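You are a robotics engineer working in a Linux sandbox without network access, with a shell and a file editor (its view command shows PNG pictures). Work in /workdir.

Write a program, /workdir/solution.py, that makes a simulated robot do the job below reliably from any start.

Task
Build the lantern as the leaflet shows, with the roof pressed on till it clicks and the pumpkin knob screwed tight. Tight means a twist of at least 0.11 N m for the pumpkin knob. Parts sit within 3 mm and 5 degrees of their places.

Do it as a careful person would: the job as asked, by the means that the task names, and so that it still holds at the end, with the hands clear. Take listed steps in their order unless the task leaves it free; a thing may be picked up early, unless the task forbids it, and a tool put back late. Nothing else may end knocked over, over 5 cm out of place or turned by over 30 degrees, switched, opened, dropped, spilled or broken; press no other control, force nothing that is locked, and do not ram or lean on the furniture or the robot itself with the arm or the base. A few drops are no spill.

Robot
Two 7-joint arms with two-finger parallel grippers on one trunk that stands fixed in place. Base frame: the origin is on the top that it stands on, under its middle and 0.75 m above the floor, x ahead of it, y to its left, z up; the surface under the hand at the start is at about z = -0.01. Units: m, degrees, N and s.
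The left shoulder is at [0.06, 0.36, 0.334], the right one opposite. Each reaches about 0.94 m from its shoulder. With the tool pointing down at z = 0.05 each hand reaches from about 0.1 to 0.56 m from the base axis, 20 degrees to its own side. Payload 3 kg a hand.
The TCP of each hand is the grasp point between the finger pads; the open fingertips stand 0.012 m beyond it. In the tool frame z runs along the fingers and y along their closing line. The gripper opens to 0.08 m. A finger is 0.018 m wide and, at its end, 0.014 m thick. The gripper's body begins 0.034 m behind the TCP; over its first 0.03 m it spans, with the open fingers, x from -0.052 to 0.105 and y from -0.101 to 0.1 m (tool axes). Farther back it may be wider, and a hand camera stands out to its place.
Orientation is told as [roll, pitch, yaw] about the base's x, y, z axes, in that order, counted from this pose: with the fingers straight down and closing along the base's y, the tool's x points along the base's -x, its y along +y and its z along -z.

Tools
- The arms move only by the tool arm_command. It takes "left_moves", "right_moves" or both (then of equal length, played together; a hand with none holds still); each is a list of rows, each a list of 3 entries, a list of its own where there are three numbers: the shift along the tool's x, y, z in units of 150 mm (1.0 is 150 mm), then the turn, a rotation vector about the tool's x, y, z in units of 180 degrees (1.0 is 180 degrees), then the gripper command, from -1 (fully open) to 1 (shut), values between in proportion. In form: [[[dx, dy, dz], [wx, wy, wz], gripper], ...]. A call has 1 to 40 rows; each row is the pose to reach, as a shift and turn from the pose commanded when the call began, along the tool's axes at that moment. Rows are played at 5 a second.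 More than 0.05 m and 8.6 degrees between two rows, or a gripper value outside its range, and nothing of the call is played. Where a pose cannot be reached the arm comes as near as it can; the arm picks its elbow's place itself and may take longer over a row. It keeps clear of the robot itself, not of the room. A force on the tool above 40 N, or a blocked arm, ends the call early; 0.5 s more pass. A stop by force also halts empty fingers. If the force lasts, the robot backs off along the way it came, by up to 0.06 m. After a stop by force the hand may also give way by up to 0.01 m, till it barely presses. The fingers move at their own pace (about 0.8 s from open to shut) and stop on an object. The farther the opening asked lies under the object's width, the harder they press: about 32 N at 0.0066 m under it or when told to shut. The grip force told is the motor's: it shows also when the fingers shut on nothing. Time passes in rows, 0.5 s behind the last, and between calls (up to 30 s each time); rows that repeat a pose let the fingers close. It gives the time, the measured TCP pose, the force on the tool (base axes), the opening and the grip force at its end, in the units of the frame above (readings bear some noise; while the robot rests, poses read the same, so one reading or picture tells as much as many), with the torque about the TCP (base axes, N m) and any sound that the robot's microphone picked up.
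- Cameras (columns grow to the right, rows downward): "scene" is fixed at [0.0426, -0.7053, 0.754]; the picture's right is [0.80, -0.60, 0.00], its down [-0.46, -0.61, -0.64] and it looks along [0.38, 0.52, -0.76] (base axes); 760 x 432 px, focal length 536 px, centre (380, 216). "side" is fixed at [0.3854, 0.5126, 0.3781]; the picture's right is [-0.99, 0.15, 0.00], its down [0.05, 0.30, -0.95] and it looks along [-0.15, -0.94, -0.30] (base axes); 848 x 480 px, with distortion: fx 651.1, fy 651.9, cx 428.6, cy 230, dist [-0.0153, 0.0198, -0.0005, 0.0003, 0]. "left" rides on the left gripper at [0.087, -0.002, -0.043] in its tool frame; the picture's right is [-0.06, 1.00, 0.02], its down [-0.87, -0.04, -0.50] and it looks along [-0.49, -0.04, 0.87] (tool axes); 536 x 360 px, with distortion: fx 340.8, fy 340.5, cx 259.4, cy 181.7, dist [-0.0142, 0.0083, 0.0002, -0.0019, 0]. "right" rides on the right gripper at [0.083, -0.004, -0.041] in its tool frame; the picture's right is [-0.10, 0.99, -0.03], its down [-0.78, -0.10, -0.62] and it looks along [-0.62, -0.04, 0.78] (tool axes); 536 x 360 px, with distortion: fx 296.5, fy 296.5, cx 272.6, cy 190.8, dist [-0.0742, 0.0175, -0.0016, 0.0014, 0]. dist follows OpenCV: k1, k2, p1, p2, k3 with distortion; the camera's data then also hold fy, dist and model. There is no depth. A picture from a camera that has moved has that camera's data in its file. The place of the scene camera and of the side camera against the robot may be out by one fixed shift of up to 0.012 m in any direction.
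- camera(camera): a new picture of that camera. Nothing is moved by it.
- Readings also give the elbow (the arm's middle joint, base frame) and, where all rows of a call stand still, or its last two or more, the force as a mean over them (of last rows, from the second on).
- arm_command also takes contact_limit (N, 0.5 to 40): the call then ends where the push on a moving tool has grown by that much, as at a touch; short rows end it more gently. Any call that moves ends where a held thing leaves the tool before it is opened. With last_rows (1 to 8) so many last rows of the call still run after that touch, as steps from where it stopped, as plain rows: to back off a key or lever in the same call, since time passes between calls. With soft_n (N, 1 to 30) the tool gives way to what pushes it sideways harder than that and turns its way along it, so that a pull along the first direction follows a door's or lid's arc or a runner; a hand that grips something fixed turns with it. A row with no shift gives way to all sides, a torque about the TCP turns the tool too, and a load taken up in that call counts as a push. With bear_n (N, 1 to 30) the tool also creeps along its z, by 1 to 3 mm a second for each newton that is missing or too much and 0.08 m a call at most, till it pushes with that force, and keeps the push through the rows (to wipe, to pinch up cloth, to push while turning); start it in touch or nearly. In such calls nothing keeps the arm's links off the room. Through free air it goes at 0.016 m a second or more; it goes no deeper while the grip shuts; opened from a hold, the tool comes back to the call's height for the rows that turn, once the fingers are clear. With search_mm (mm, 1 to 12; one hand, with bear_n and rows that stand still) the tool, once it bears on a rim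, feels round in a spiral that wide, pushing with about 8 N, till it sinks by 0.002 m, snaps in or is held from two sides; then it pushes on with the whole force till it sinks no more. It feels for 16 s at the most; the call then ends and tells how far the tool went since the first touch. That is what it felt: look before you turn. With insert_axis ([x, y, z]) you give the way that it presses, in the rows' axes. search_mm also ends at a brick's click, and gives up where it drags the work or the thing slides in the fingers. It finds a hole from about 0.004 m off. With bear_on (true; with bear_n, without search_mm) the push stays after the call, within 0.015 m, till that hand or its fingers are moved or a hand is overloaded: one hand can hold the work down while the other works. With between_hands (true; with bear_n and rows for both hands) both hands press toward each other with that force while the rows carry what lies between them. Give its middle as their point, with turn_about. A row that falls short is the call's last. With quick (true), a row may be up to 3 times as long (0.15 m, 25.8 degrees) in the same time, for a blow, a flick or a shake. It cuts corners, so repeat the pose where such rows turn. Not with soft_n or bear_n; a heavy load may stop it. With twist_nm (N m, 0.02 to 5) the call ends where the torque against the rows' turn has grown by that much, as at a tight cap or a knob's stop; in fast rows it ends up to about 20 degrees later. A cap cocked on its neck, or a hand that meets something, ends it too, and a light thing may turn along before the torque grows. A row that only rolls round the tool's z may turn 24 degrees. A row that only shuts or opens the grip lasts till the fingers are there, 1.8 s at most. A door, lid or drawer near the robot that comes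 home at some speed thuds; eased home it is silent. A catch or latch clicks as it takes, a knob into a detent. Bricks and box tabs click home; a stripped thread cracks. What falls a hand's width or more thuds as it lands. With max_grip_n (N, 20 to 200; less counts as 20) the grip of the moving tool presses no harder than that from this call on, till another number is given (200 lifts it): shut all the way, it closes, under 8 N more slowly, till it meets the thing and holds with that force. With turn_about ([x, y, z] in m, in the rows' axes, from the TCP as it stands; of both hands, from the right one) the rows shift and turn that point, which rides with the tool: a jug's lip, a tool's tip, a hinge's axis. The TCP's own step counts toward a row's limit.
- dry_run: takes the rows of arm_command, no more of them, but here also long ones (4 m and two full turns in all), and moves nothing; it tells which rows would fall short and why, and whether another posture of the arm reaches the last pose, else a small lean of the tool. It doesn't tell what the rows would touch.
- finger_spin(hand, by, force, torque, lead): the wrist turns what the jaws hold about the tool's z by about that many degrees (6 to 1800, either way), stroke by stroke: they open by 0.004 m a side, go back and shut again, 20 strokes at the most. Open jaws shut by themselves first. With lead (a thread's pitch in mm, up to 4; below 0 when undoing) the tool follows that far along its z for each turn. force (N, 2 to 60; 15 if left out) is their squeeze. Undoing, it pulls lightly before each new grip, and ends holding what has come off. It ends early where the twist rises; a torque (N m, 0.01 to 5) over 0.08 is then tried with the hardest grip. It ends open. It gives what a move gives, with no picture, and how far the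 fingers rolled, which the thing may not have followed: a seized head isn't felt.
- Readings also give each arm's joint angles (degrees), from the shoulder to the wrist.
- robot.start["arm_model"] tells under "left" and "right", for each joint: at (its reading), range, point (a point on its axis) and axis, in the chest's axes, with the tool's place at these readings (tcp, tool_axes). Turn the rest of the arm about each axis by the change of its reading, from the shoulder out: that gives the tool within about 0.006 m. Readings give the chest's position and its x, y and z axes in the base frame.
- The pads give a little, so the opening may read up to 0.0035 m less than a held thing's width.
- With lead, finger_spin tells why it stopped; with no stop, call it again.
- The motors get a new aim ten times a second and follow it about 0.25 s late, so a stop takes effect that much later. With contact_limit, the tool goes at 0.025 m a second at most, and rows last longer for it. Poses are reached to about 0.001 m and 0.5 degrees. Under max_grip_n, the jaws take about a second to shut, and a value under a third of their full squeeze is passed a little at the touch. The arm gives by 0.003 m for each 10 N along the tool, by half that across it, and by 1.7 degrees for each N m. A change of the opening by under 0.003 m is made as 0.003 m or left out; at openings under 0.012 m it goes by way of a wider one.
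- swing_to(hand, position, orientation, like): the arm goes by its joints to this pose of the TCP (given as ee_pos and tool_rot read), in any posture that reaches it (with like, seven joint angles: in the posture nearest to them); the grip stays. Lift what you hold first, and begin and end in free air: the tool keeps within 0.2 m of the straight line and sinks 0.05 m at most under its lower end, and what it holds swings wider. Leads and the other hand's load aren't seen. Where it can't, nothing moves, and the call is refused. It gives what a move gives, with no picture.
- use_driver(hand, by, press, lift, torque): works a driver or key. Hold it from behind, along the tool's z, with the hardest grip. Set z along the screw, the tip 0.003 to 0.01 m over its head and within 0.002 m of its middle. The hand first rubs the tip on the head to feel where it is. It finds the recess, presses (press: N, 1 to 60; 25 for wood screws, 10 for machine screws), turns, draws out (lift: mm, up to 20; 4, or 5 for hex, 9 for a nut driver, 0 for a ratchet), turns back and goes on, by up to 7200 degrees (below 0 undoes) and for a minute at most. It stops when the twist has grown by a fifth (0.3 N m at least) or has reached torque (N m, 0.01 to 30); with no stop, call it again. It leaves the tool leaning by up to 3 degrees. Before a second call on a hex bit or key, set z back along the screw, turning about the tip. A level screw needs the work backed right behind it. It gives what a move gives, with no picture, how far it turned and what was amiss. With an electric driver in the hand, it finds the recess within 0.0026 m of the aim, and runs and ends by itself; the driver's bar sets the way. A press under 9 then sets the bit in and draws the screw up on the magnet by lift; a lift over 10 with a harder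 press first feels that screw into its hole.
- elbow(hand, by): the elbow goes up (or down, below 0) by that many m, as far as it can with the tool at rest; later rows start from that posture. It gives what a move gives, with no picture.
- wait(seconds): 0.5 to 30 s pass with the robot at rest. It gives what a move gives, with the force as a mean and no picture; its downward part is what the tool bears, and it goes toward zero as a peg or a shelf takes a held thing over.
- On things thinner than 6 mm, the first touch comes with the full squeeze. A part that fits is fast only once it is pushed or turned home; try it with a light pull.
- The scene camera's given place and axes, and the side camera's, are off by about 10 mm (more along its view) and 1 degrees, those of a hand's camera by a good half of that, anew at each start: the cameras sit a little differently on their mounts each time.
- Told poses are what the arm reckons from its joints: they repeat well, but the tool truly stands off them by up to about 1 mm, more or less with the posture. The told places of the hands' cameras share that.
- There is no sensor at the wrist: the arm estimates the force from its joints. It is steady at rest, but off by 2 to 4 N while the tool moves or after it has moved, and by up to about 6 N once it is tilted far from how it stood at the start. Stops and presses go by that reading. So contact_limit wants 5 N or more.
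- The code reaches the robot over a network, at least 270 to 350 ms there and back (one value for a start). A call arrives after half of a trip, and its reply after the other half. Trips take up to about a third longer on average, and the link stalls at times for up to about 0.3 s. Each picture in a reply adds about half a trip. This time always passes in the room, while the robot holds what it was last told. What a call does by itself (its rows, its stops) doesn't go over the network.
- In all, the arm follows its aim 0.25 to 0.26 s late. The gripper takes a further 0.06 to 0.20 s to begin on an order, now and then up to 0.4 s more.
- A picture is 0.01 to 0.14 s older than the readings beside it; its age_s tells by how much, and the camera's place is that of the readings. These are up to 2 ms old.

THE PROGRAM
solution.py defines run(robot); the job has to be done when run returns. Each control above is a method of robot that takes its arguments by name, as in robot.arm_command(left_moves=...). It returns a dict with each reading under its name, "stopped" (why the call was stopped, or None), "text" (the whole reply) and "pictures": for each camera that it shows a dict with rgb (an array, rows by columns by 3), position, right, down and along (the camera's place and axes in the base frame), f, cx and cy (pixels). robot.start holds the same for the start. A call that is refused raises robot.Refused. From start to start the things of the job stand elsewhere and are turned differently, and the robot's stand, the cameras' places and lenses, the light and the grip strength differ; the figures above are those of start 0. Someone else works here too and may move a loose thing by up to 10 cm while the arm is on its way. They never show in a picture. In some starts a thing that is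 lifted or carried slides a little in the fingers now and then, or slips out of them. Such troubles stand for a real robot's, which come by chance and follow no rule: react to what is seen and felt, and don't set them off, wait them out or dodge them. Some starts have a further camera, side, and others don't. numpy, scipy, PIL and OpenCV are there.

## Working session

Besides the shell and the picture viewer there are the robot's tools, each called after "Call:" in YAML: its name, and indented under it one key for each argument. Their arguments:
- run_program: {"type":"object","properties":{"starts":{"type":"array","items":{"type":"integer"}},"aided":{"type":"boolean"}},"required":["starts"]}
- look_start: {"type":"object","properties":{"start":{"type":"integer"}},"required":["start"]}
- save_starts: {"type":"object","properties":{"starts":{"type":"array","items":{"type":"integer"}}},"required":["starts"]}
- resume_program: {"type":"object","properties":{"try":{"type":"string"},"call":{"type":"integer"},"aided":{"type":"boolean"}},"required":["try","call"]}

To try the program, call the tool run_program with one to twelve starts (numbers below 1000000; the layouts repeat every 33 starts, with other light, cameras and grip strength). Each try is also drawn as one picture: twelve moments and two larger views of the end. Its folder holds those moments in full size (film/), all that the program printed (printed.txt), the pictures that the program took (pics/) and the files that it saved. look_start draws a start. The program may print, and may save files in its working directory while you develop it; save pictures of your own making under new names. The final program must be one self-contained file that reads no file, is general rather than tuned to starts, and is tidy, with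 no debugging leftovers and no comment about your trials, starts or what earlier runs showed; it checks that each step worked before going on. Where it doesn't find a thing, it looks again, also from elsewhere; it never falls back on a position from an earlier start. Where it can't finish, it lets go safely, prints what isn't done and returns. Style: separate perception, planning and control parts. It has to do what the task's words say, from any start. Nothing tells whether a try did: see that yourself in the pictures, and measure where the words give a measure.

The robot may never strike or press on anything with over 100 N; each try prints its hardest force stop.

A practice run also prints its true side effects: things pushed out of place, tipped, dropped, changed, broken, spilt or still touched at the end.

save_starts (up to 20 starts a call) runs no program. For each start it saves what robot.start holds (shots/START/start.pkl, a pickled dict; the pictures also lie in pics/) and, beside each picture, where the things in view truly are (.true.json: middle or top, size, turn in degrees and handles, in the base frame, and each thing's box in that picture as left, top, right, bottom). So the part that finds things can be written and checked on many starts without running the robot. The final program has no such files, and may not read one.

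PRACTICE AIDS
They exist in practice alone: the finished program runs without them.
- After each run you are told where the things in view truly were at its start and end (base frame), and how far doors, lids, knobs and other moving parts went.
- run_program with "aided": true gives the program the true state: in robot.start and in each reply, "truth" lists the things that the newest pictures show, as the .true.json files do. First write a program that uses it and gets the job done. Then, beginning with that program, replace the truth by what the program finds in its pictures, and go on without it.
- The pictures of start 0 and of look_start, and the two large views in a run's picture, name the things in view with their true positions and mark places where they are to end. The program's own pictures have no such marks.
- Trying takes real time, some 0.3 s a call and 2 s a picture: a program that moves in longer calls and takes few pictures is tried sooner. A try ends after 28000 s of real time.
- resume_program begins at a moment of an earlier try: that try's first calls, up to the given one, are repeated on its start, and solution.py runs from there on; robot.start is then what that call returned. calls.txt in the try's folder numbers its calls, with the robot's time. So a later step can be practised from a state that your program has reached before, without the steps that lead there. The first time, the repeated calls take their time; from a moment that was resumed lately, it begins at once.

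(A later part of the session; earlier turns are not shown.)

Call:
run_program:
  starts: [6,16,20,27,19,21,28,39,49,53,43,37]
  aided: true

```text
start 6: the program ran to its end; ended at 2308 s after 1066 calls; force stops 0; side effects: none; picture: runs/037_start6/film.png
truly, at the start (base frame, m): lantern frame middle [0.357, -0.325, 0.037], turned -130.0 degrees; battery candle middle [0.176, -0.439, 0.027], turned -105.0 degrees; orange pane middle [0.243, -0.536, 0.036], turned 87.0 degrees; green pane middle [0.339, -0.541, 0.036], turned 87.0 degrees; purple pane middle [0.289, -0.539, 0.036], turned -93.0 degrees; yellow pane middle [0.381, -0.544, 0.036], turned -93.0 degrees; lantern roof middle [0.297, -0.146, 0.022], turned -92.0 degrees; pumpkin knob middle [0.065, -0.478, 0.006], turned 48.0 degrees; skeleton arm middle [0.279, -0.69, 0.087], turned -86.0 degrees; pane holder middle [0.314, -0.54, 0.0], turned -93.0 degrees; thumb knob middle [0.424, -0.017, 0.011], turned 82.0 degrees; skeleton arm middle [0.235, -0.693, 0.087], turned -86.0 degrees; green spider leg middle [0.325, 0.048, 0.024], turned -86.0 degrees; sweet dish middle [0.424, 0.098, 0.006], turned 94.0 degrees; limb holder middle [0.235, -0.697, 0.026], turned -86.0 degrees; lantern leaflet middle [0.579, -0.281, 0.124], turned -94.0 degrees
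truly, at the end (base frame, m): lantern frame middle [0.356, -0.325, 0.037], turned -130.0 degrees; battery candle middle [0.356, -0.325, 0.041], turned 20.0 degrees; orange pane middle [0.325, -0.362, 0.044], turned 140.0 degrees; green pane middle [0.393, -0.356, 0.044], turned -130.0 degrees; purple pane middle [0.387, -0.288, 0.044], turned -40.0 degrees; yellow pane middle [0.32, -0.295, 0.044], turned 50.0 degrees; lantern roof middle [0.356, -0.325, 0.108], turned -40.0 degrees; pumpkin knob middle [0.435, -0.106, 0.007], turned -90.0 degrees; thumb knob middle [0.424, -0.017, 0.011], turned 82.0 degrees; green spider leg middle [0.325, 0.048, 0.024], turned -86.0 degrees; green spider leg middle [0.283, 0.046, 0.024], turned -86.0 degrees; sweet dish middle [0.424, 0.098, 0.006], turned 94.0 degrees; lantern leaflet middle [0.579, -0.281, 0.124], turned -94.0 degrees; green spider leg middle [0.241, 0.043, 0.024], turned -86.0 degrees; green leg holder middle [0.26, 0.072, 0.004], turned -86.0 degrees; spider leaflet middle [0.559, 0.256, 0.124], turned -81.0 degrees

start 16: the program ran to its end; ended at 1505 s after 835 calls; force stops 0; side effects: none; picture: runs/037_start16/film.png
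truly, at the start (base frame, m): lantern frame middle [0.248, -0.222, 0.04], turned -66.0 degrees; battery candle middle [0.07, -0.231, 0.029], turned -66.0 degrees; orange pane middle [0.151, 0.012, 0.038], turned 83.0 degrees; green pane middle [0.197, 0.007, 0.038], turned -97.0 degrees; purple pane middle [0.288, -0.005, 0.038], turned -97.0 degrees; yellow pane middle [0.247, 0.0, 0.038], turned 83.0 degrees; lantern roof middle [0.307, -0.422, 0.025], turned -9.0 degrees; pumpkin knob middle [0.139, -0.474, 0.008], turned 54.0 degrees; skeleton arm middle [0.192, -0.564, 0.089], turned -96.0 degrees; skeleton arm middle [0.148, -0.56, 0.089], turned -96.0 degrees; lantern leaflet middle [0.524, -0.28, 0.126], turned -96.0 degrees; limb holder middle [0.147, -0.564, 0.029], turned -96.0 degrees; thumb knob middle [0.463, 0.047, 0.013], turned 72.0 degrees; skeleton leaflet middle [0.319, -0.76, 0.126], turned -104.0 degrees; skeleton leg middle [0.073, -0.532, 0.038], turned -96.0 degrees; skeleton leg middle [0.068, -0.579, 0.038], turned -96.0 degrees
truly, at the end (base frame, m): lantern frame middle [0.248, -0.222, 0.04], turned -74.0 degrees; battery candle middle [0.248, -0.222, 0.043], turned -155.0 degrees; orange pane middle [0.202, -0.235, 0.046], turned -74.0 degrees; green pane middle [0.261, -0.268, 0.046], turned -164.0 degrees; purple pane middle [0.294, -0.208, 0.046], turned -74.0 degrees; yellow pane middle [0.234, -0.176, 0.046], turned 16.0 degrees; lantern roof middle [0.248, -0.222, 0.11], turned -164.0 degrees; pumpkin knob middle [0.248, -0.222, 0.147], turned 166.0 degrees; pane holder middle [0.259, -0.001, 0.003], turned -97.0 degrees; lantern leaflet middle [0.524, -0.28, 0.126], turned -96.0 degrees; skeleton arm middle [0.191,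 -0.565, 0.089], turned -96.0 degrees; skeleton leg middle [0.072, -0.532, 0.038], turned -96.0 degrees; thumb knob middle [0.463, 0.047, 0.013], turned 72.0 degrees; limb holder middle [0.146, -0.564, 0.029], turned -96.0 degrees; skeleton leg middle [0.067, -0.58, 0.038], turned -96.0 degrees; green spider leg middle [0.281, 0.164, 0.026], turned -96.0 degrees

start 20: the program ran to its end; ended at 1607 s after 889 calls; force stops 0; side effects: none; picture: runs/037_start20/film.png
truly, at the start (base frame, m): lantern frame middle [0.301, -0.258, 0.045], turned -101.0 degrees; battery candle middle [0.266, -0.371, 0.035], turned 13.0 degrees; orange pane middle [0.159, -0.047, 0.044], turned 76.0 degrees; green pane middle [0.293, -0.08, 0.044], turned -104.0 degrees; purple pane middle [0.204, -0.058, 0.044], turned -104.0 degrees; yellow pane middle [0.253, -0.07, 0.044], turned 76.0 degrees; lantern roof middle [0.292, -0.474, 0.03], turned -86.0 degrees; pumpkin knob middle [0.077, -0.473, 0.014], turned -33.0 degrees; skeleton arm middle [0.266, -0.631, 0.095], turned -83.0 degrees; skeleton arm middle [0.223, -0.636, 0.095], turned -83.0 degrees; skeleton leaflet middle [0.483, -0.738, 0.132], turned -97.0 degrees; limb holder middle [0.223, -0.64, 0.034], turned -83.0 degrees; thumb knob middle [0.317, 0.028, 0.019], turned 137.0 degrees; lantern leaflet middle [0.559, -0.286, 0.132], turned -89.0 degrees; skeleton leg middle [0.144, -0.626, 0.044], turned -83.0 degrees; sweet dish middle [0.37, 0.163, 0.014], turned 97.0 degrees
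truly, at the end (base frame, m): lantern frame middle [0.301, -0.258, 0.045], turned -106.0 degrees; battery candle middle [0.301, -0.258, 0.049], turned 11.0 degrees; orange pane middle [0.288, -0.304, 0.052], turned 164.0 degrees; green pane middle [0.348, -0.271, 0.052], turned -106.0 degrees; purple pane middle [0.315, -0.212, 0.052], turned 164.0 degrees; yellow pane middle [0.255, -0.245, 0.052], turned 74.0 degrees; lantern roof middle [0.301, -0.258, 0.116], turned -16.0 degrees; pumpkin knob middle [0.301, -0.258, 0.152], turned 10.0 degrees; pane holder middle [0.265, -0.073, 0.008], turned -104.0 degrees; lantern leaflet middle [0.559, -0.286, 0.132], turned -89.0 degrees; thumb knob middle [0.317, 0.028, 0.019], turned 137.0 degrees; green spider leg middle [0.191, 0.099, 0.032], turned -83.0 degrees; green spider leg middle [0.233, 0.104, 0.032], turned -83.0 degrees; green spider leg middle [0.274, 0.109, 0.032], turned -83.0 degrees; green leg holder middle [0.208, 0.129, 0.012], turned -83.0 degrees; skeleton arm middle [0.266, -0.631, 0.095], turned -83.0 degrees

start 27: the program ran to its end; ended at 1387 s after 805 calls; force stops 0; side effects: none; picture: runs/037_start27/film.png
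truly, at the start (base frame, m): lantern frame middle [0.291, -0.127, 0.038], turned -98.0 degrees; battery candle middle [0.174, -0.101, 0.028], turned 24.0 degrees; orange pane middle [0.271, -0.321, 0.037], turned 98.0 degrees; green pane middle [0.367, -0.308, 0.037], turned 98.0 degrees; purple pane middle [0.317, -0.315, 0.037], turned -82.0 degrees; yellow pane middle [0.408, -0.303, 0.037], turned -82.0 degrees; lantern roof middle [0.243, 0.055, 0.023], turned 87.0 degrees; pumpkin knob middle [0.156, -0.254, 0.007], turned 15.0 degrees; lantern leaflet middle [0.562, -0.181, 0.125], turned -88.0 degrees; skeleton leaflet middle [0.397, -0.63, 0.125], turned -115.0 degrees; skeleton arm middle [0.22, -0.493, 0.088], turned -90.0 degrees; skeleton arm middle [0.176, -0.493, 0.088], turned -90.0 degrees; thumb knob middle [0.387, 0.143, 0.012], turned 44.0 degrees; limb holder middle [0.175, -0.497, 0.027], turned -90.0 degrees; pane holder middle [0.342, -0.312, 0.001], turned -82.0 degrees; skeleton leg middle [0.099, -0.521, 0.037], turned -90.0 degrees
truly, at the end (base frame, m): lantern frame middle [0.29, -0.127, 0.038], turned -107.0 degrees; battery candle middle [0.29, -0.127, 0.042], turned -142.0 degrees; orange pane middle [0.276, -0.173, 0.045], turned -17.0 degrees; green pane middle [0.336, -0.14, 0.045], turned -107.0 degrees; purple pane middle [0.304, -0.081, 0.045], turned 164.0 degrees; yellow pane middle [0.243, -0.113, 0.045], turned 73.0 degrees; lantern roof middle [0.29, -0.127, 0.109], turned 73.0 degrees; pumpkin knob middle [0.29, -0.127, 0.145], turned -106.0 degrees; thumb knob middle [0.387, 0.143, 0.012], turned 44.0 degrees; green spider leg middle [0.31, 0.242, 0.025], turned -90.0 degrees; green spider leg middle [0.268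, 0.242, 0.025], turned -90.0 degrees; green spider leg middle [0.226, 0.241, 0.025], turned -90.0 degrees; lantern leaflet middle [0.562, -0.181, 0.125], turned -88.0 degrees; pane holder middle [0.341, -0.312, 0.001], turned -82.0 degrees; green spider leg middle [0.184, 0.241, 0.025], turned -90.0 degrees; green leg holder middle [0.247, 0.27, 0.005], turned -90.0 degrees

start 19: the program ran to its end; ended at 1231 s after 743 calls; force stops 0; side effects: none; picture: runs/037_start19/film.png
truly, at the start (base frame, m): lantern frame middle [0.231, -0.222, 0.036], turned -97.0 degrees; battery candle middle [0.423, -0.181, 0.026], turned -11.0 degrees; orange pane middle [0.403, -0.408, 0.035], turned 90.0 degrees; green pane middle [0.311, -0.408, 0.035], turned -90.0 degrees; purple pane middle [0.265, -0.408, 0.035], turned -90.0 degrees; yellow pane middle [0.361, -0.408, 0.035], turned 90.0 degrees; lantern roof middle [0.322, 0.003, 0.021], turned -97.0 degrees; pumpkin knob middle [0.193, -0.483, 0.005], turned -41.0 degrees; lantern leaflet middle [0.585, -0.198, 0.123], turned -96.0 degrees; skeleton arm middle [0.242, -0.575, 0.086], turned -92.0 degrees; skeleton arm middle [0.198, -0.574, 0.086], turned -92.0 degrees; thumb knob middle [0.448, 0.065, 0.01], turned 120.0 degrees; pane holder middle [0.336, -0.408, -0.001], turned -90.0 degrees; skeleton leaflet middle [0.446, -0.767, 0.123], turned -73.0 degrees; limb holder middle [0.198, -0.578, 0.025], turned -92.0 degrees; skeleton leg middle [0.122, -0.552, 0.035], turned -92.0 degrees
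truly, at the end (base frame, m): lantern frame middle [0.232, -0.222, 0.036], turned -102.0 degrees; battery candle middle [0.232, -0.222, 0.04], turned 52.0 degrees; orange pane middle [0.185, -0.213, 0.043], turned 78.0 degrees; green pane middle [0.222, -0.269, 0.043], turned 168.0 degrees; purple pane middle [0.279, -0.231, 0.043], turned -102.0 degrees; yellow pane middle [0.242, -0.175, 0.043], turned -12.0 degrees; lantern roof middle [0.232, -0.222, 0.107], turned 168.0 degrees; pumpkin knob middle [0.232, -0.222, 0.143], turned 53.0 degrees; pane holder middle [0.336, -0.408, -0.001], turned -90.0 degrees; lantern leaflet middle [0.585, -0.198, 0.123], turned -96.0 degrees; skeleton arm middle [0.242, -0.575, 0.086], turned -92.0 degrees; skeleton arm middle [0.198, -0.574, 0.086], turned -92.0 degrees; skeleton leg middle [0.122, -0.552, 0.035], turned -92.0 degrees; limb holder middle [0.198, -0.578, 0.025], turned -92.0 degrees; thumb knob middle [0.448, 0.065, 0.01], turned 120.0 degrees; green spider leg middle [0.277, 0.158, 0.023], turned -92.0 degrees

start 21: the program ran to its end; ended at 1258 s after 724 calls; force stops 0; side effects: none; picture: runs/037_start21/film.png
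truly, at the start (base frame, m): lantern frame middle [0.4, -0.092, 0.043], turned -34.0 degrees; battery candle middle [0.201, -0.065, 0.032], turned -17.0 degrees; orange pane middle [0.25, 0.057, 0.041], turned 119.0 degrees; green pane middle [0.29, 0.079, 0.041], turned -61.0 degrees; purple pane middle [0.371, 0.124, 0.041], turned -61.0 degrees; yellow pane middle [0.334, 0.103, 0.041], turned 119.0 degrees; lantern roof middle [0.346, -0.308, 0.028], turned -38.0 degrees; pumpkin knob middle [0.173, -0.215, 0.011], turned -123.0 degrees; lantern leaflet middle [0.596, -0.094, 0.129], turned -92.0 degrees; skeleton leaflet middle [0.491, -0.634, 0.129], turned -119.0 degrees; skeleton arm middle [0.277, -0.468, 0.092], turned -89.0 degrees; thumb knob middle [0.463, 0.198, 0.016], turned 100.0 degrees; skeleton arm middle [0.233, -0.469, 0.092], turned -89.0 degrees; limb holder middle [0.233, -0.473, 0.032], turned -89.0 degrees; spider leaflet middle [0.617, 0.484, 0.129], turned -89.0 degrees
truly, at the end (base frame, m): lantern frame middle [0.4, -0.091, 0.043], turned -49.0 degrees; battery candle middle [0.399, -0.092, 0.046], turned -80.0 degrees; orange pane middle [0.364, -0.123, 0.049], turned 131.0 degrees; green pane middle [0.432, -0.127, 0.049], turned -139.0 degrees; purple pane middle [0.436, -0.059, 0.049], turned -49.0 degrees; yellow pane middle [0.368, -0.055, 0.049], turned 41.0 degrees; lantern roof middle [0.4, -0.091, 0.113], turned 41.0 degrees; pumpkin knob middle [0.4, -0.091, 0.15], turned -158.0 degrees; lantern leaflet middle [0.596, -0.094, 0.129], turned -92.0 degrees; pane holder middle [0.313, 0.092, 0.006], turned -61.0 degrees; thumb knob middle [0.463, 0.198, 0.016], turned 100.0 degrees; green spider leg middle [0.361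, 0.267, 0.029], turned -89.0 degrees; green spider leg middle [0.319, 0.266, 0.029], turned -89.0 degrees; green spider leg middle [0.277, 0.266, 0.029], turned -89.0 degrees; green spider leg middle [0.235, 0.265, 0.029], turned -89.0 degrees; skeleton arm middle [0.277, -0.468, 0.092], turned -89.0 degrees

start 28: the program ran to its end; ended at 1228 s after 781 calls; force stops 0; side effects: none; picture: runs/037_start28/film.png
truly, at the start (base frame, m): lantern frame middle [0.356, -0.251, 0.041], turned -173.0 degrees; battery candle middle [0.202, -0.297, 0.03], turned 94.0 degrees; orange pane middle [0.351, -0.092, 0.039], turned -82.0 degrees; green pane middle [0.256, -0.105, 0.039], turned -82.0 degrees; purple pane middle [0.392, -0.086, 0.039], turned -82.0 degrees; yellow pane middle [0.301, -0.099, 0.039], turned -82.0 degrees; lantern roof middle [0.351, -0.474, 0.026], turned 119.0 degrees; pumpkin knob middle [0.172, -0.418, 0.009], turned -67.0 degrees; lantern leaflet middle [0.606, -0.144, 0.127], turned -77.0 degrees; skeleton arm middle [0.318, -0.63, 0.09], turned -84.0 degrees; skeleton arm middle [0.274, -0.635, 0.09], turned -84.0 degrees; skeleton leaflet middle [0.537, -0.748, 0.127], turned -101.0 degrees; limb holder middle [0.274, -0.639, 0.03], turned -84.0 degrees; skeleton leg middle [0.195, -0.624, 0.039], turned -84.0 degrees; thumb knob middle [0.378, 0.028, 0.014], turned 85.0 degrees; skeleton leg middle [0.201, -0.671, 0.039], turned -84.0 degrees
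truly, at the end (base frame, m): lantern frame middle [0.353, -0.253, 0.041], turned 176.0 degrees; battery candle middle [0.353, -0.254, 0.044], turned 30.0 degrees; orange pane middle [0.304, -0.25, 0.047], turned -94.0 degrees; green pane middle [0.35, -0.302, 0.047], turned 176.0 degrees; purple pane middle [0.401, -0.256, 0.047], turned -94.0 degrees; yellow pane middle [0.356, -0.206, 0.047], turned 176.0 degrees; lantern roof middle [0.353, -0.253, 0.111], turned 86.0 degrees; pumpkin knob middle [0.353, -0.253, 0.147], turned -117.0 degrees; pane holder middle [0.327, -0.095, 0.004], turned -82.0 degrees; green spider leg middle [0.208, 0.096, 0.027], turned -84.0 degrees; lantern leaflet middle [0.606, -0.144, 0.127], turned -77.0 degrees; thumb knob middle [0.378, 0.028, 0.014], turned 85.0 degrees; green spider leg middle [0.25, 0.1, 0.027], turned -84.0 degrees; green spider leg middle [0.292, 0.105, 0.027], turned -84.0 degrees; green spider leg middle [0.333, 0.109, 0.027], turned -84.0 degrees; green leg holder middle [0.268, 0.131, 0.007], turned -84.0 degrees

start 39: the program ran to its end; ended at 1312 s after 777 calls; force stops 0; side effects: none; picture: runs/037_start39/film.png
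truly, at the start (base frame, m): lantern frame middle [0.357, -0.325, 0.039], turned -130.0 degrees; battery candle middle [0.176, -0.439, 0.028], turned -105.0 degrees; orange pane middle [0.243, -0.536, 0.037], turned 87.0 degrees; green pane middle [0.339, -0.541, 0.037], turned 87.0 degrees; purple pane middle [0.289, -0.539, 0.037], turned -93.0 degrees; yellow pane middle [0.381, -0.544, 0.037], turned -93.0 degrees; lantern roof middle [0.297, -0.146, 0.024], turned -92.0 degrees; pumpkin knob middle [0.065, -0.478, 0.007], turned 48.0 degrees; skeleton arm middle [0.279, -0.69, 0.088], turned -86.0 degrees; skeleton arm middle [0.235, -0.693, 0.088], turned -86.0 degrees; pane holder middle [0.314, -0.54, 0.002], turned -93.0 degrees; thumb knob middle [0.424, -0.017, 0.012], turned 82.0 degrees; limb holder middle [0.235, -0.697, 0.028], turned -86.0 degrees; sweet dish middle [0.424, 0.098, 0.007], turned 94.0 degrees; spider leaflet middle [0.559, 0.256, 0.125], turned -81.0 degrees; skeleton leg middle [0.157, -0.678, 0.037], turned -86.0 degrees
truly, at the end (base frame, m): lantern frame middle [0.357, -0.324, 0.039], turned -135.0 degrees; battery candle middle [0.357, -0.325, 0.042], turned 107.0 degrees; orange pane middle [0.323, -0.359, 0.045], turned 135.0 degrees; green pane middle [0.391, -0.359, 0.045], turned -135.0 degrees; purple pane middle [0.391, -0.29, 0.045], turned -45.0 degrees; yellow pane middle [0.322, -0.29, 0.045], turned 45.0 degrees; lantern roof middle [0.357, -0.324, 0.109], turned 45.0 degrees; pumpkin knob middle [0.357, -0.324, 0.146], turned -72.0 degrees; lantern leaflet middle [0.579, -0.281, 0.125], turned -94.0 degrees; pane holder middle [0.314, -0.54, 0.002], turned -93.0 degrees; skeleton arm middle [0.279, -0.69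, 0.088], turned -86.0 degrees; thumb knob middle [0.424, -0.017, 0.012], turned 82.0 degrees; skeleton arm middle [0.235, -0.693, 0.088], turned -86.0 degrees; limb holder middle [0.235, -0.697, 0.028], turned -86.0 degrees; green spider leg middle [0.325, 0.048, 0.025], turned -86.0 degrees; green spider leg middle [0.283, 0.046, 0.025], turned -86.0 degrees

start 49: the program ran to its end; ended at 1937 s after 1000 calls; force stops 0; side effects: none; picture: runs/037_start49/film.png
truly, at the start (base frame, m): lantern frame middle [0.248, -0.222, 0.04], turned -66.0 degrees; battery candle middle [0.07, -0.231, 0.03], turned -66.0 degrees; orange pane middle [0.151, 0.012, 0.039], turned 83.0 degrees; green pane middle [0.197, 0.007, 0.039], turned -97.0 degrees; purple pane middle [0.288, -0.005, 0.039], turned -97.0 degrees; yellow pane middle [0.247, 0.0, 0.039], turned 83.0 degrees; lantern roof middle [0.307, -0.422, 0.025], turned -9.0 degrees; pumpkin knob middle [0.139, -0.474, 0.009], turned 54.0 degrees; lantern leaflet middle [0.524, -0.28, 0.127], turned -96.0 degrees; thumb knob middle [0.463, 0.047, 0.014], turned 72.0 degrees; skeleton arm middle [0.192, -0.564, 0.09], turned -96.0 degrees; skeleton leaflet middle [0.319, -0.76, 0.127], turned -104.0 degrees; skeleton arm middle [0.148, -0.56, 0.09], turned -96.0 degrees; green spider leg middle [0.365, 0.155, 0.027], turned -96.0 degrees
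truly, at the end (base frame, m): lantern frame middle [0.248, -0.222, 0.04], turned -71.0 degrees; battery candle middle [0.248, -0.222, 0.044], turned -157.0 degrees; orange pane middle [0.203, -0.238, 0.047], turned -71.0 degrees; green pane middle [0.264, -0.267, 0.047], turned -161.0 degrees; purple pane middle [0.293, -0.206, 0.047], turned -71.0 degrees; yellow pane middle [0.232, -0.176, 0.047], turned 19.0 degrees; lantern roof middle [0.248, -0.222, 0.111], turned 109.0 degrees; pumpkin knob middle [0.248, -0.222, 0.147], turned 158.0 degrees; pane holder middle [0.26, -0.002, 0.003], turned -98.0 degrees; lantern leaflet middle [0.524, -0.28, 0.127], turned -96.0 degrees; skeleton arm middle [0.189, -0.569, 0.09], turned -98.0 degrees; skeleton leg middle [0.074, -0.533, 0.039], turned -98.0 degrees; thumb knob middle [0.463, 0.047, 0.014], turned 72.0 degrees; limb holder middle [0.146, -0.567, 0.029], turned -98.0 degrees; green spider leg middle [0.281, 0.164, 0.027], turned -96.0 degrees; green spider leg middle [0.323, 0.16, 0.027], turned -96.0 degrees

start 53: the program ran to its end; ended at 1873 s after 778 calls; force stops 0; side effects: none; picture: runs/037_start53/film.png
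truly, at the start (base frame, m): lantern frame middle [0.301, -0.258, 0.044], turned -101.0 degrees; battery candle middle [0.266, -0.371, 0.034], turned 13.0 degrees; orange pane middle [0.159, -0.047, 0.043], turned 76.0 degrees; green pane middle [0.293, -0.08, 0.043], turned -104.0 degrees; purple pane middle [0.204, -0.058, 0.043], turned -104.0 degrees; yellow pane middle [0.253, -0.07, 0.043], turned 76.0 degrees; lantern roof middle [0.292, -0.474, 0.029], turned -86.0 degrees; pumpkin knob middle [0.077, -0.473, 0.013], turned -33.0 degrees; lantern leaflet middle [0.559, -0.286, 0.131], turned -89.0 degrees; skeleton arm middle [0.266, -0.631, 0.094], turned -83.0 degrees; skeleton leaflet middle [0.483, -0.738, 0.131], turned -97.0 degrees; skeleton arm middle [0.223, -0.636, 0.094], turned -83.0 degrees; limb holder middle [0.223, -0.64, 0.033], turned -83.0 degrees; thumb knob middle [0.317, 0.028, 0.018], turned 137.0 degrees; skeleton leg middle [0.144, -0.626, 0.043], turned -83.0 degrees; skeleton leg middle [0.149, -0.673, 0.043], turned -83.0 degrees
truly, at the end (base frame, m): lantern frame middle [0.301, -0.258, 0.044], turned -101.0 degrees; battery candle middle [0.302, -0.259, 0.048], turned 16.0 degrees; orange pane middle [0.292, -0.305, 0.051], turned 169.0 degrees; green pane middle [0.348, -0.268, 0.051], turned -101.0 degrees; purple pane middle [0.31, -0.211, 0.051], turned 169.0 degrees; yellow pane middle [0.255, -0.25, 0.051], turned 79.0 degrees; lantern roof middle [0.301, -0.258, 0.114], turned 79.0 degrees; pumpkin knob middle [0.016, -0.537, 0.014], turned -31.0 degrees; skeleton leg middle [0.144, -0.626, 0.043], turned -83.0 degrees; skeleton leg middle [0.149, -0.673, 0.043], turned -83.0 degrees; skull middle [0.059,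 -0.73, 0.021], turned -113.0 degrees; skeleton arm middle [0.223, -0.636, 0.094], turned -83.0 degrees; limb holder middle [0.223, -0.64, 0.033], turned -83.0 degrees; vertebra middle [0.084, -0.786, 0.004], turned -52.0 degrees; skeleton arm middle [0.266, -0.631, 0.094], turned -83.0 degrees; stone tomb middle [0.201, -0.782, 0.087], turned -96.0 degrees

start 43: the program ran to its end; ended at 2164 s after 1169 calls; force stops 0; side effects: none; picture: runs/037_start43/film.png
truly, at the start (base frame, m): lantern frame middle [0.357, -0.206, 0.036], turned -120.0 degrees; battery candle middle [0.125, -0.452, 0.026], turned -62.0 degrees; orange pane middle [0.341, -0.033, 0.035], turned 87.0 degrees; green pane middle [0.433, -0.038, 0.035], turned -93.0 degrees; purple pane middle [0.392, -0.036, 0.035], turned 87.0 degrees; yellow pane middle [0.295, -0.031, 0.035], turned -93.0 degrees; lantern roof middle [0.347, -0.378, 0.021], turned 101.0 degrees; pumpkin knob middle [0.184, -0.254, 0.005], turned -102.0 degrees; lantern leaflet middle [0.584, -0.275, 0.123], turned -88.0 degrees; thumb knob middle [0.377, 0.14, 0.01], turned 112.0 degrees; pane holder middle [0.366, -0.034, -0.001], turned -93.0 degrees; sweet dish middle [0.429, 0.213, 0.005], turned 93.0 degrees; green spider leg middle [0.329, 0.166, 0.023], turned -87.0 degrees; skeleton arm middle [0.268, -0.571, 0.086], turned -87.0 degrees; green spider leg middle [0.287, 0.164, 0.023], turned -87.0 degrees; spider leaflet middle [0.58, 0.391, 0.123], turned -87.0 degrees
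truly, at the end (base frame, m): lantern frame middle [0.357, -0.206, 0.036], turned -120.0 degrees; battery candle middle [0.125, -0.452, 0.026], turned -62.0 degrees; orange pane middle [0.341, -0.033, 0.035], turned 87.0 degrees; green pane middle [0.433, -0.038, 0.035], turned -93.0 degrees; purple pane middle [0.392, -0.036, 0.035], turned 87.0 degrees; yellow pane middle [0.295, -0.031, 0.035], turned -93.0 degrees; lantern roof middle [0.347, -0.378, 0.021], turned 101.0 degrees; pumpkin knob middle [0.184, -0.254, 0.005], turned -102.0 degrees; green spider leg middle [0.204, 0.16, 0.023], turned -87.0 degrees; skeleton leg middle [0.148, -0.605, 0.035], turned -87.0 degrees; skull middle [0.011, -0.622, 0.013], turned -129.0 degrees; green spider leg middle [0.246, 0.162, 0.023], turned -87.0 degrees; skeleton leg middle [0.146, -0.557, 0.035], turned -87.0 degrees; green spider leg middle [0.287, 0.164, 0.023], turned -87.0 degrees; skeleton arm middle [0.224, -0.573, 0.086], turned -87.0 degrees; green spider leg middle [0.329, 0.166, 0.023], turned -87.0 degrees

start 37: the program ran to its end; ended at 1260 s after 753 calls; force stops 0; side effects: none; picture: runs/037_start37/film.png
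truly, at the start (base frame, m): lantern frame middle [0.303, -0.341, 0.045], turned 154.0 degrees; battery candle middle [0.123, -0.211, 0.035], turned -148.0 degrees; orange pane middle [0.38, -0.154, 0.044], turned 64.0 degrees; green pane middle [0.297, -0.114, 0.044], turned -116.0 degrees; purple pane middle [0.255, -0.094, 0.044], turned -116.0 degrees; yellow pane middle [0.342, -0.136, 0.044], turned 64.0 degrees; lantern roof middle [0.319, -0.567, 0.03], turned -111.0 degrees; pumpkin knob middle [0.117, -0.459, 0.014], turned 154.0 degrees; thumb knob middle [0.463, -0.077, 0.019], turned 128.0 degrees; lantern leaflet middle [0.537, -0.37, 0.132], turned -90.0 degrees; sweet dish middle [0.456, 0.093, 0.014], turned 94.0 degrees; spider leaflet middle [0.62, 0.223, 0.132], turned -89.0 degrees; green spider leg middle [0.355, 0.027, 0.032], turned -96.0 degrees; green spider leg middle [0.313, 0.031, 0.032], turned -96.0 degrees; pane holder middle [0.32, -0.125, 0.008], turned -116.0 degrees; skeleton arm middle [0.179, -0.692, 0.095], turned -96.0 degrees
truly, at the end (base frame, m): lantern frame middle [0.302, -0.339, 0.045], turned 148.0 degrees; battery candle middle [0.302, -0.339, 0.049], turned 104.0 degrees; orange pane middle [0.277, -0.38, 0.052], turned -31.0 degrees; green pane middle [0.343, -0.364, 0.052], turned -121.0 degrees; purple pane middle [0.326, -0.298, 0.052], turned -32.0 degrees; yellow pane middle [0.261, -0.314, 0.052], turned 58.0 degrees; lantern roof middle [0.302, -0.339, 0.115], turned -32.0 degrees; pumpkin knob middle [0.302, -0.339, 0.152], turned -133.0 degrees; skeleton arm middle [0.179, -0.692, 0.095], turned -96.0 degrees; skeleton arm middle [0.136, -0.688, 0.095], turned -96.0 degrees; lantern leaflet middle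 [0.537, -0.37, 0.132], turned -90.0 degrees; limb holder middle [0.135, -0.691, 0.034], turned -96.0 degrees; pane holder middle [0.319, -0.125, 0.008], turned -116.0 degrees; skeleton leg middle [0.061, -0.659, 0.044], turned -96.0 degrees; skeleton leg middle [0.056, -0.707, 0.044], turned -96.0 degrees; skeleton leaflet middle [0.361, -0.863, 0.132], turned -121.0 degrees
```

```bash
cd /workdir && ./dg | cut -c1-1500
```

```text
start6 [candle@2] <the held thing left the tool@81> SLIP candle [ 214. -451.   64.]@83 !the candle slipped out of the fingers@84 !neither hand has room to get the candle to its seat@100 !the right hand did not get hold of the candle@113 !the right hand did not get hold of the candle@173 [yellow@257] [purple@320] [green@376] [orange@432] [roof@488] !the roof was not where it had been@492 ~'snap'}@545 [knob@551] !the right arm cannot go on from this posture@561 <the held thing left the tool@573> SLIP knob [ 320. -140.   36.]@580 !the knob slipped out of the fingers@581 !neither hand has room to get the knob to its seat@608 !neither hand has room to get the knob to its seat@608 !neither hand has room to get the knob to its seat@676 !the knob met something on the way to its seat@812 ref@817 !the knob met something on the way to its seat@833 !the knob met something on the way to its seat@876 !the knob was not where it had been@929 !the knob was not where it had been@936 !the knob was not where it had been@943 !the knob was not where it had been@950 !the knob was not where it had been@957 !the knob was not where it had been@964 <the held thing left the tool@981> !a swing fell short: stopped (right hand): the held thing left the tool; the commanded pose is now the measure@981 SLIP knob [372. -65.  60.]@983 !the knob slipped out of the fingers@984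 !the right hand did not get hold of the knob@1052 Not fitted: knob@1066
start16 [candle@2] [yellow@120] ref@122 [purple@165] [green@223] [orange@276] [roof@368] ref@411 ~'snap'}@457 [knob@463] !neither hand has room to get the knob to its seat@463 ref@467 The lantern is built.@835
start19 [candle@2] !the candle was not where it had been@75 [yellow@131] [purple@187] [green@243] [orange@293] [roof@341] ~'snap'}@396 [knob@402] !the right arm cannot go on from this posture@415 The lantern is built.@743
start20 [candle@2] [yellow@115] [purple@178] [green@234] [orange@287] !the orange pane was not where it had been@310 [roof@374] ~'snap'}@442 [knob@448] !the right arm cannot go on from this posture@462 !the right arm cannot go on from this posture@472 !the right arm cannot go on from this posture@481 !the right arm cannot go on from this posture@491 !the right arm cannot go on from this posture@500 !the right arm cannot go on from this posture@507 The lantern is built.@889
start21 [candle@2] [yellow@107] !the right arm finds no way@108 !the left arm finds no way@109 !the right arm finds no way@110 !the left arm finds no way@111 [purple@180] <the held thing left the tool@194> SLIP purple pane [373. 126.  40.]@196 !the purple pane slipped out of the fingers@197 [green@247] [orange@298] [roof@337] ~'snap'}@385 [knob@391] The lantern is built.@724
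start27 [candle@2] ref@92 [yellow@129] [purple@194] [green@237] [orange@298] !the left arm finds no way@308 [roof@373] ~'snap'}@440 [knob@446] ref@467 The lantern is built.@805
start28 [candle@2] [yellow@114] <the held thing left the tool@125> SLIP yellow pane [303. -97.  39.]@127 !the yellow pane slipped out of the fingers@128 [purple@199] [green@235] [orange@277] [roof@317] <the held thing left the tool@331> SLIP roof [ 351. -474.   55.]@333 !the roof slipped out of the fingers@334 ~'snap'}@402 [knob@408] The lantern is built.@781
start37 [candle@2] [yellow@110] [purple@162] [green@221] [orange@267] [roof@315] !the roof was not where it had been@324 ~'snap'}@389 [knob@395] !the frame was not where it had been@446 ref@448 The lantern is built.@753
start39 [candle@2] [yellow@142] [purple@204] [green@262] [orange@319] [roof@377] !the roof was not where it had been@381 ~'snap'}@451 [knob@457] ref@511 The lantern is built.@777
start43 [candle@2] !neither hand has room to get the candle to its seat@67 !neither hand has room to get the candle to its seat@67 !the right arm cannot go on from this posture@73 !the right arm cannot go on from this posture@80 !the right arm cannot go on from this posture@87 !the right arm cannot go on from this posture@93 !the right arm cannot go on from this posture@100 !the right arm cannot go on from this posture@106 !neither hand has room to get the candle to its seat@173 !the right hand did not get hold of the candle@182 !neither hand has room to get the candle to its seat@254 !neither hand has room to get the candle to its seat@320 !the right arm cannot go on from this posture@326 !neither hand has room to get the candle to its seat@389 !neither hand has room to get the candle to its seat@449 !the right arm cannot go on from this posture@459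 !the right arm cannot go on from this posture@463 !neither hand has room to get the candle to its seat@526 !neither hand has room to get the candle to its seat@593 !neither hand has room to get the candle to its seat@657 !neither hand has room to get the candle to its seat@723 !neither hand has room to get the candle to its seat@786 !neither hand has room to get the candle to its seat@846 !neither hand has room to get the candle to its seat@909 !neither hand has room to get the candle to its seat@976 !neither hand has room to get the candle to its seat@1040 !neither hand has room to get the candle to its seat@1106 !neither hand h
start49 [candle@2] ref@84 [yellow@123] [purple@183] [green@236] [orange@285] [roof@374] ~'snap'}@467 [knob@473] !neither hand has room to get the knob to its seat@473 !neither hand has room to get the knob to its seat@509 !neither hand has room to get the knob to its seat@509 !the right hand did not get hold of the knob@518 ref@528 !the right arm finds no way@552 !the right hand did not get hold of the knob@565 ref@577 !the right arm finds no way@601 !the right hand did not get hold of the knob@628 <the arm was blocked (forearm@650> ref@717 The lantern is built.@1000
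start53 [candle@2] [yellow@112] [purple@170] [green@217] [orange@263] [roof@330] ref@346 ~'snap'}@416 [knob@422] !the right arm cannot go on from this posture@435 !the right arm cannot go on from this posture@443 !the right arm cannot go on from this posture@452 !the right arm cannot go on from this posture@457 !the right arm cannot go on from this posture@465 !the right arm cannot go on from this posture@472 !the right arm cannot go on from this posture@521 ref@522 !the right arm cannot go on from this posture@533 !the right arm cannot go on from this posture@573 !the right arm cannot go on from this posture@578 !the right arm cannot go on from this posture@583 !the right arm cannot go on from this posture@588 !the knob was not where it had been@637 !the right arm cannot go on from this posture@665 !the right arm cannot go on from this posture@749 !the right arm cannot go on from this posture@756 !the right arm cannot go on from this posture@764 !the right arm cannot go on from this posture@771 !the right arm cannot go on from this posture@778 Not fitted: knob@778
```

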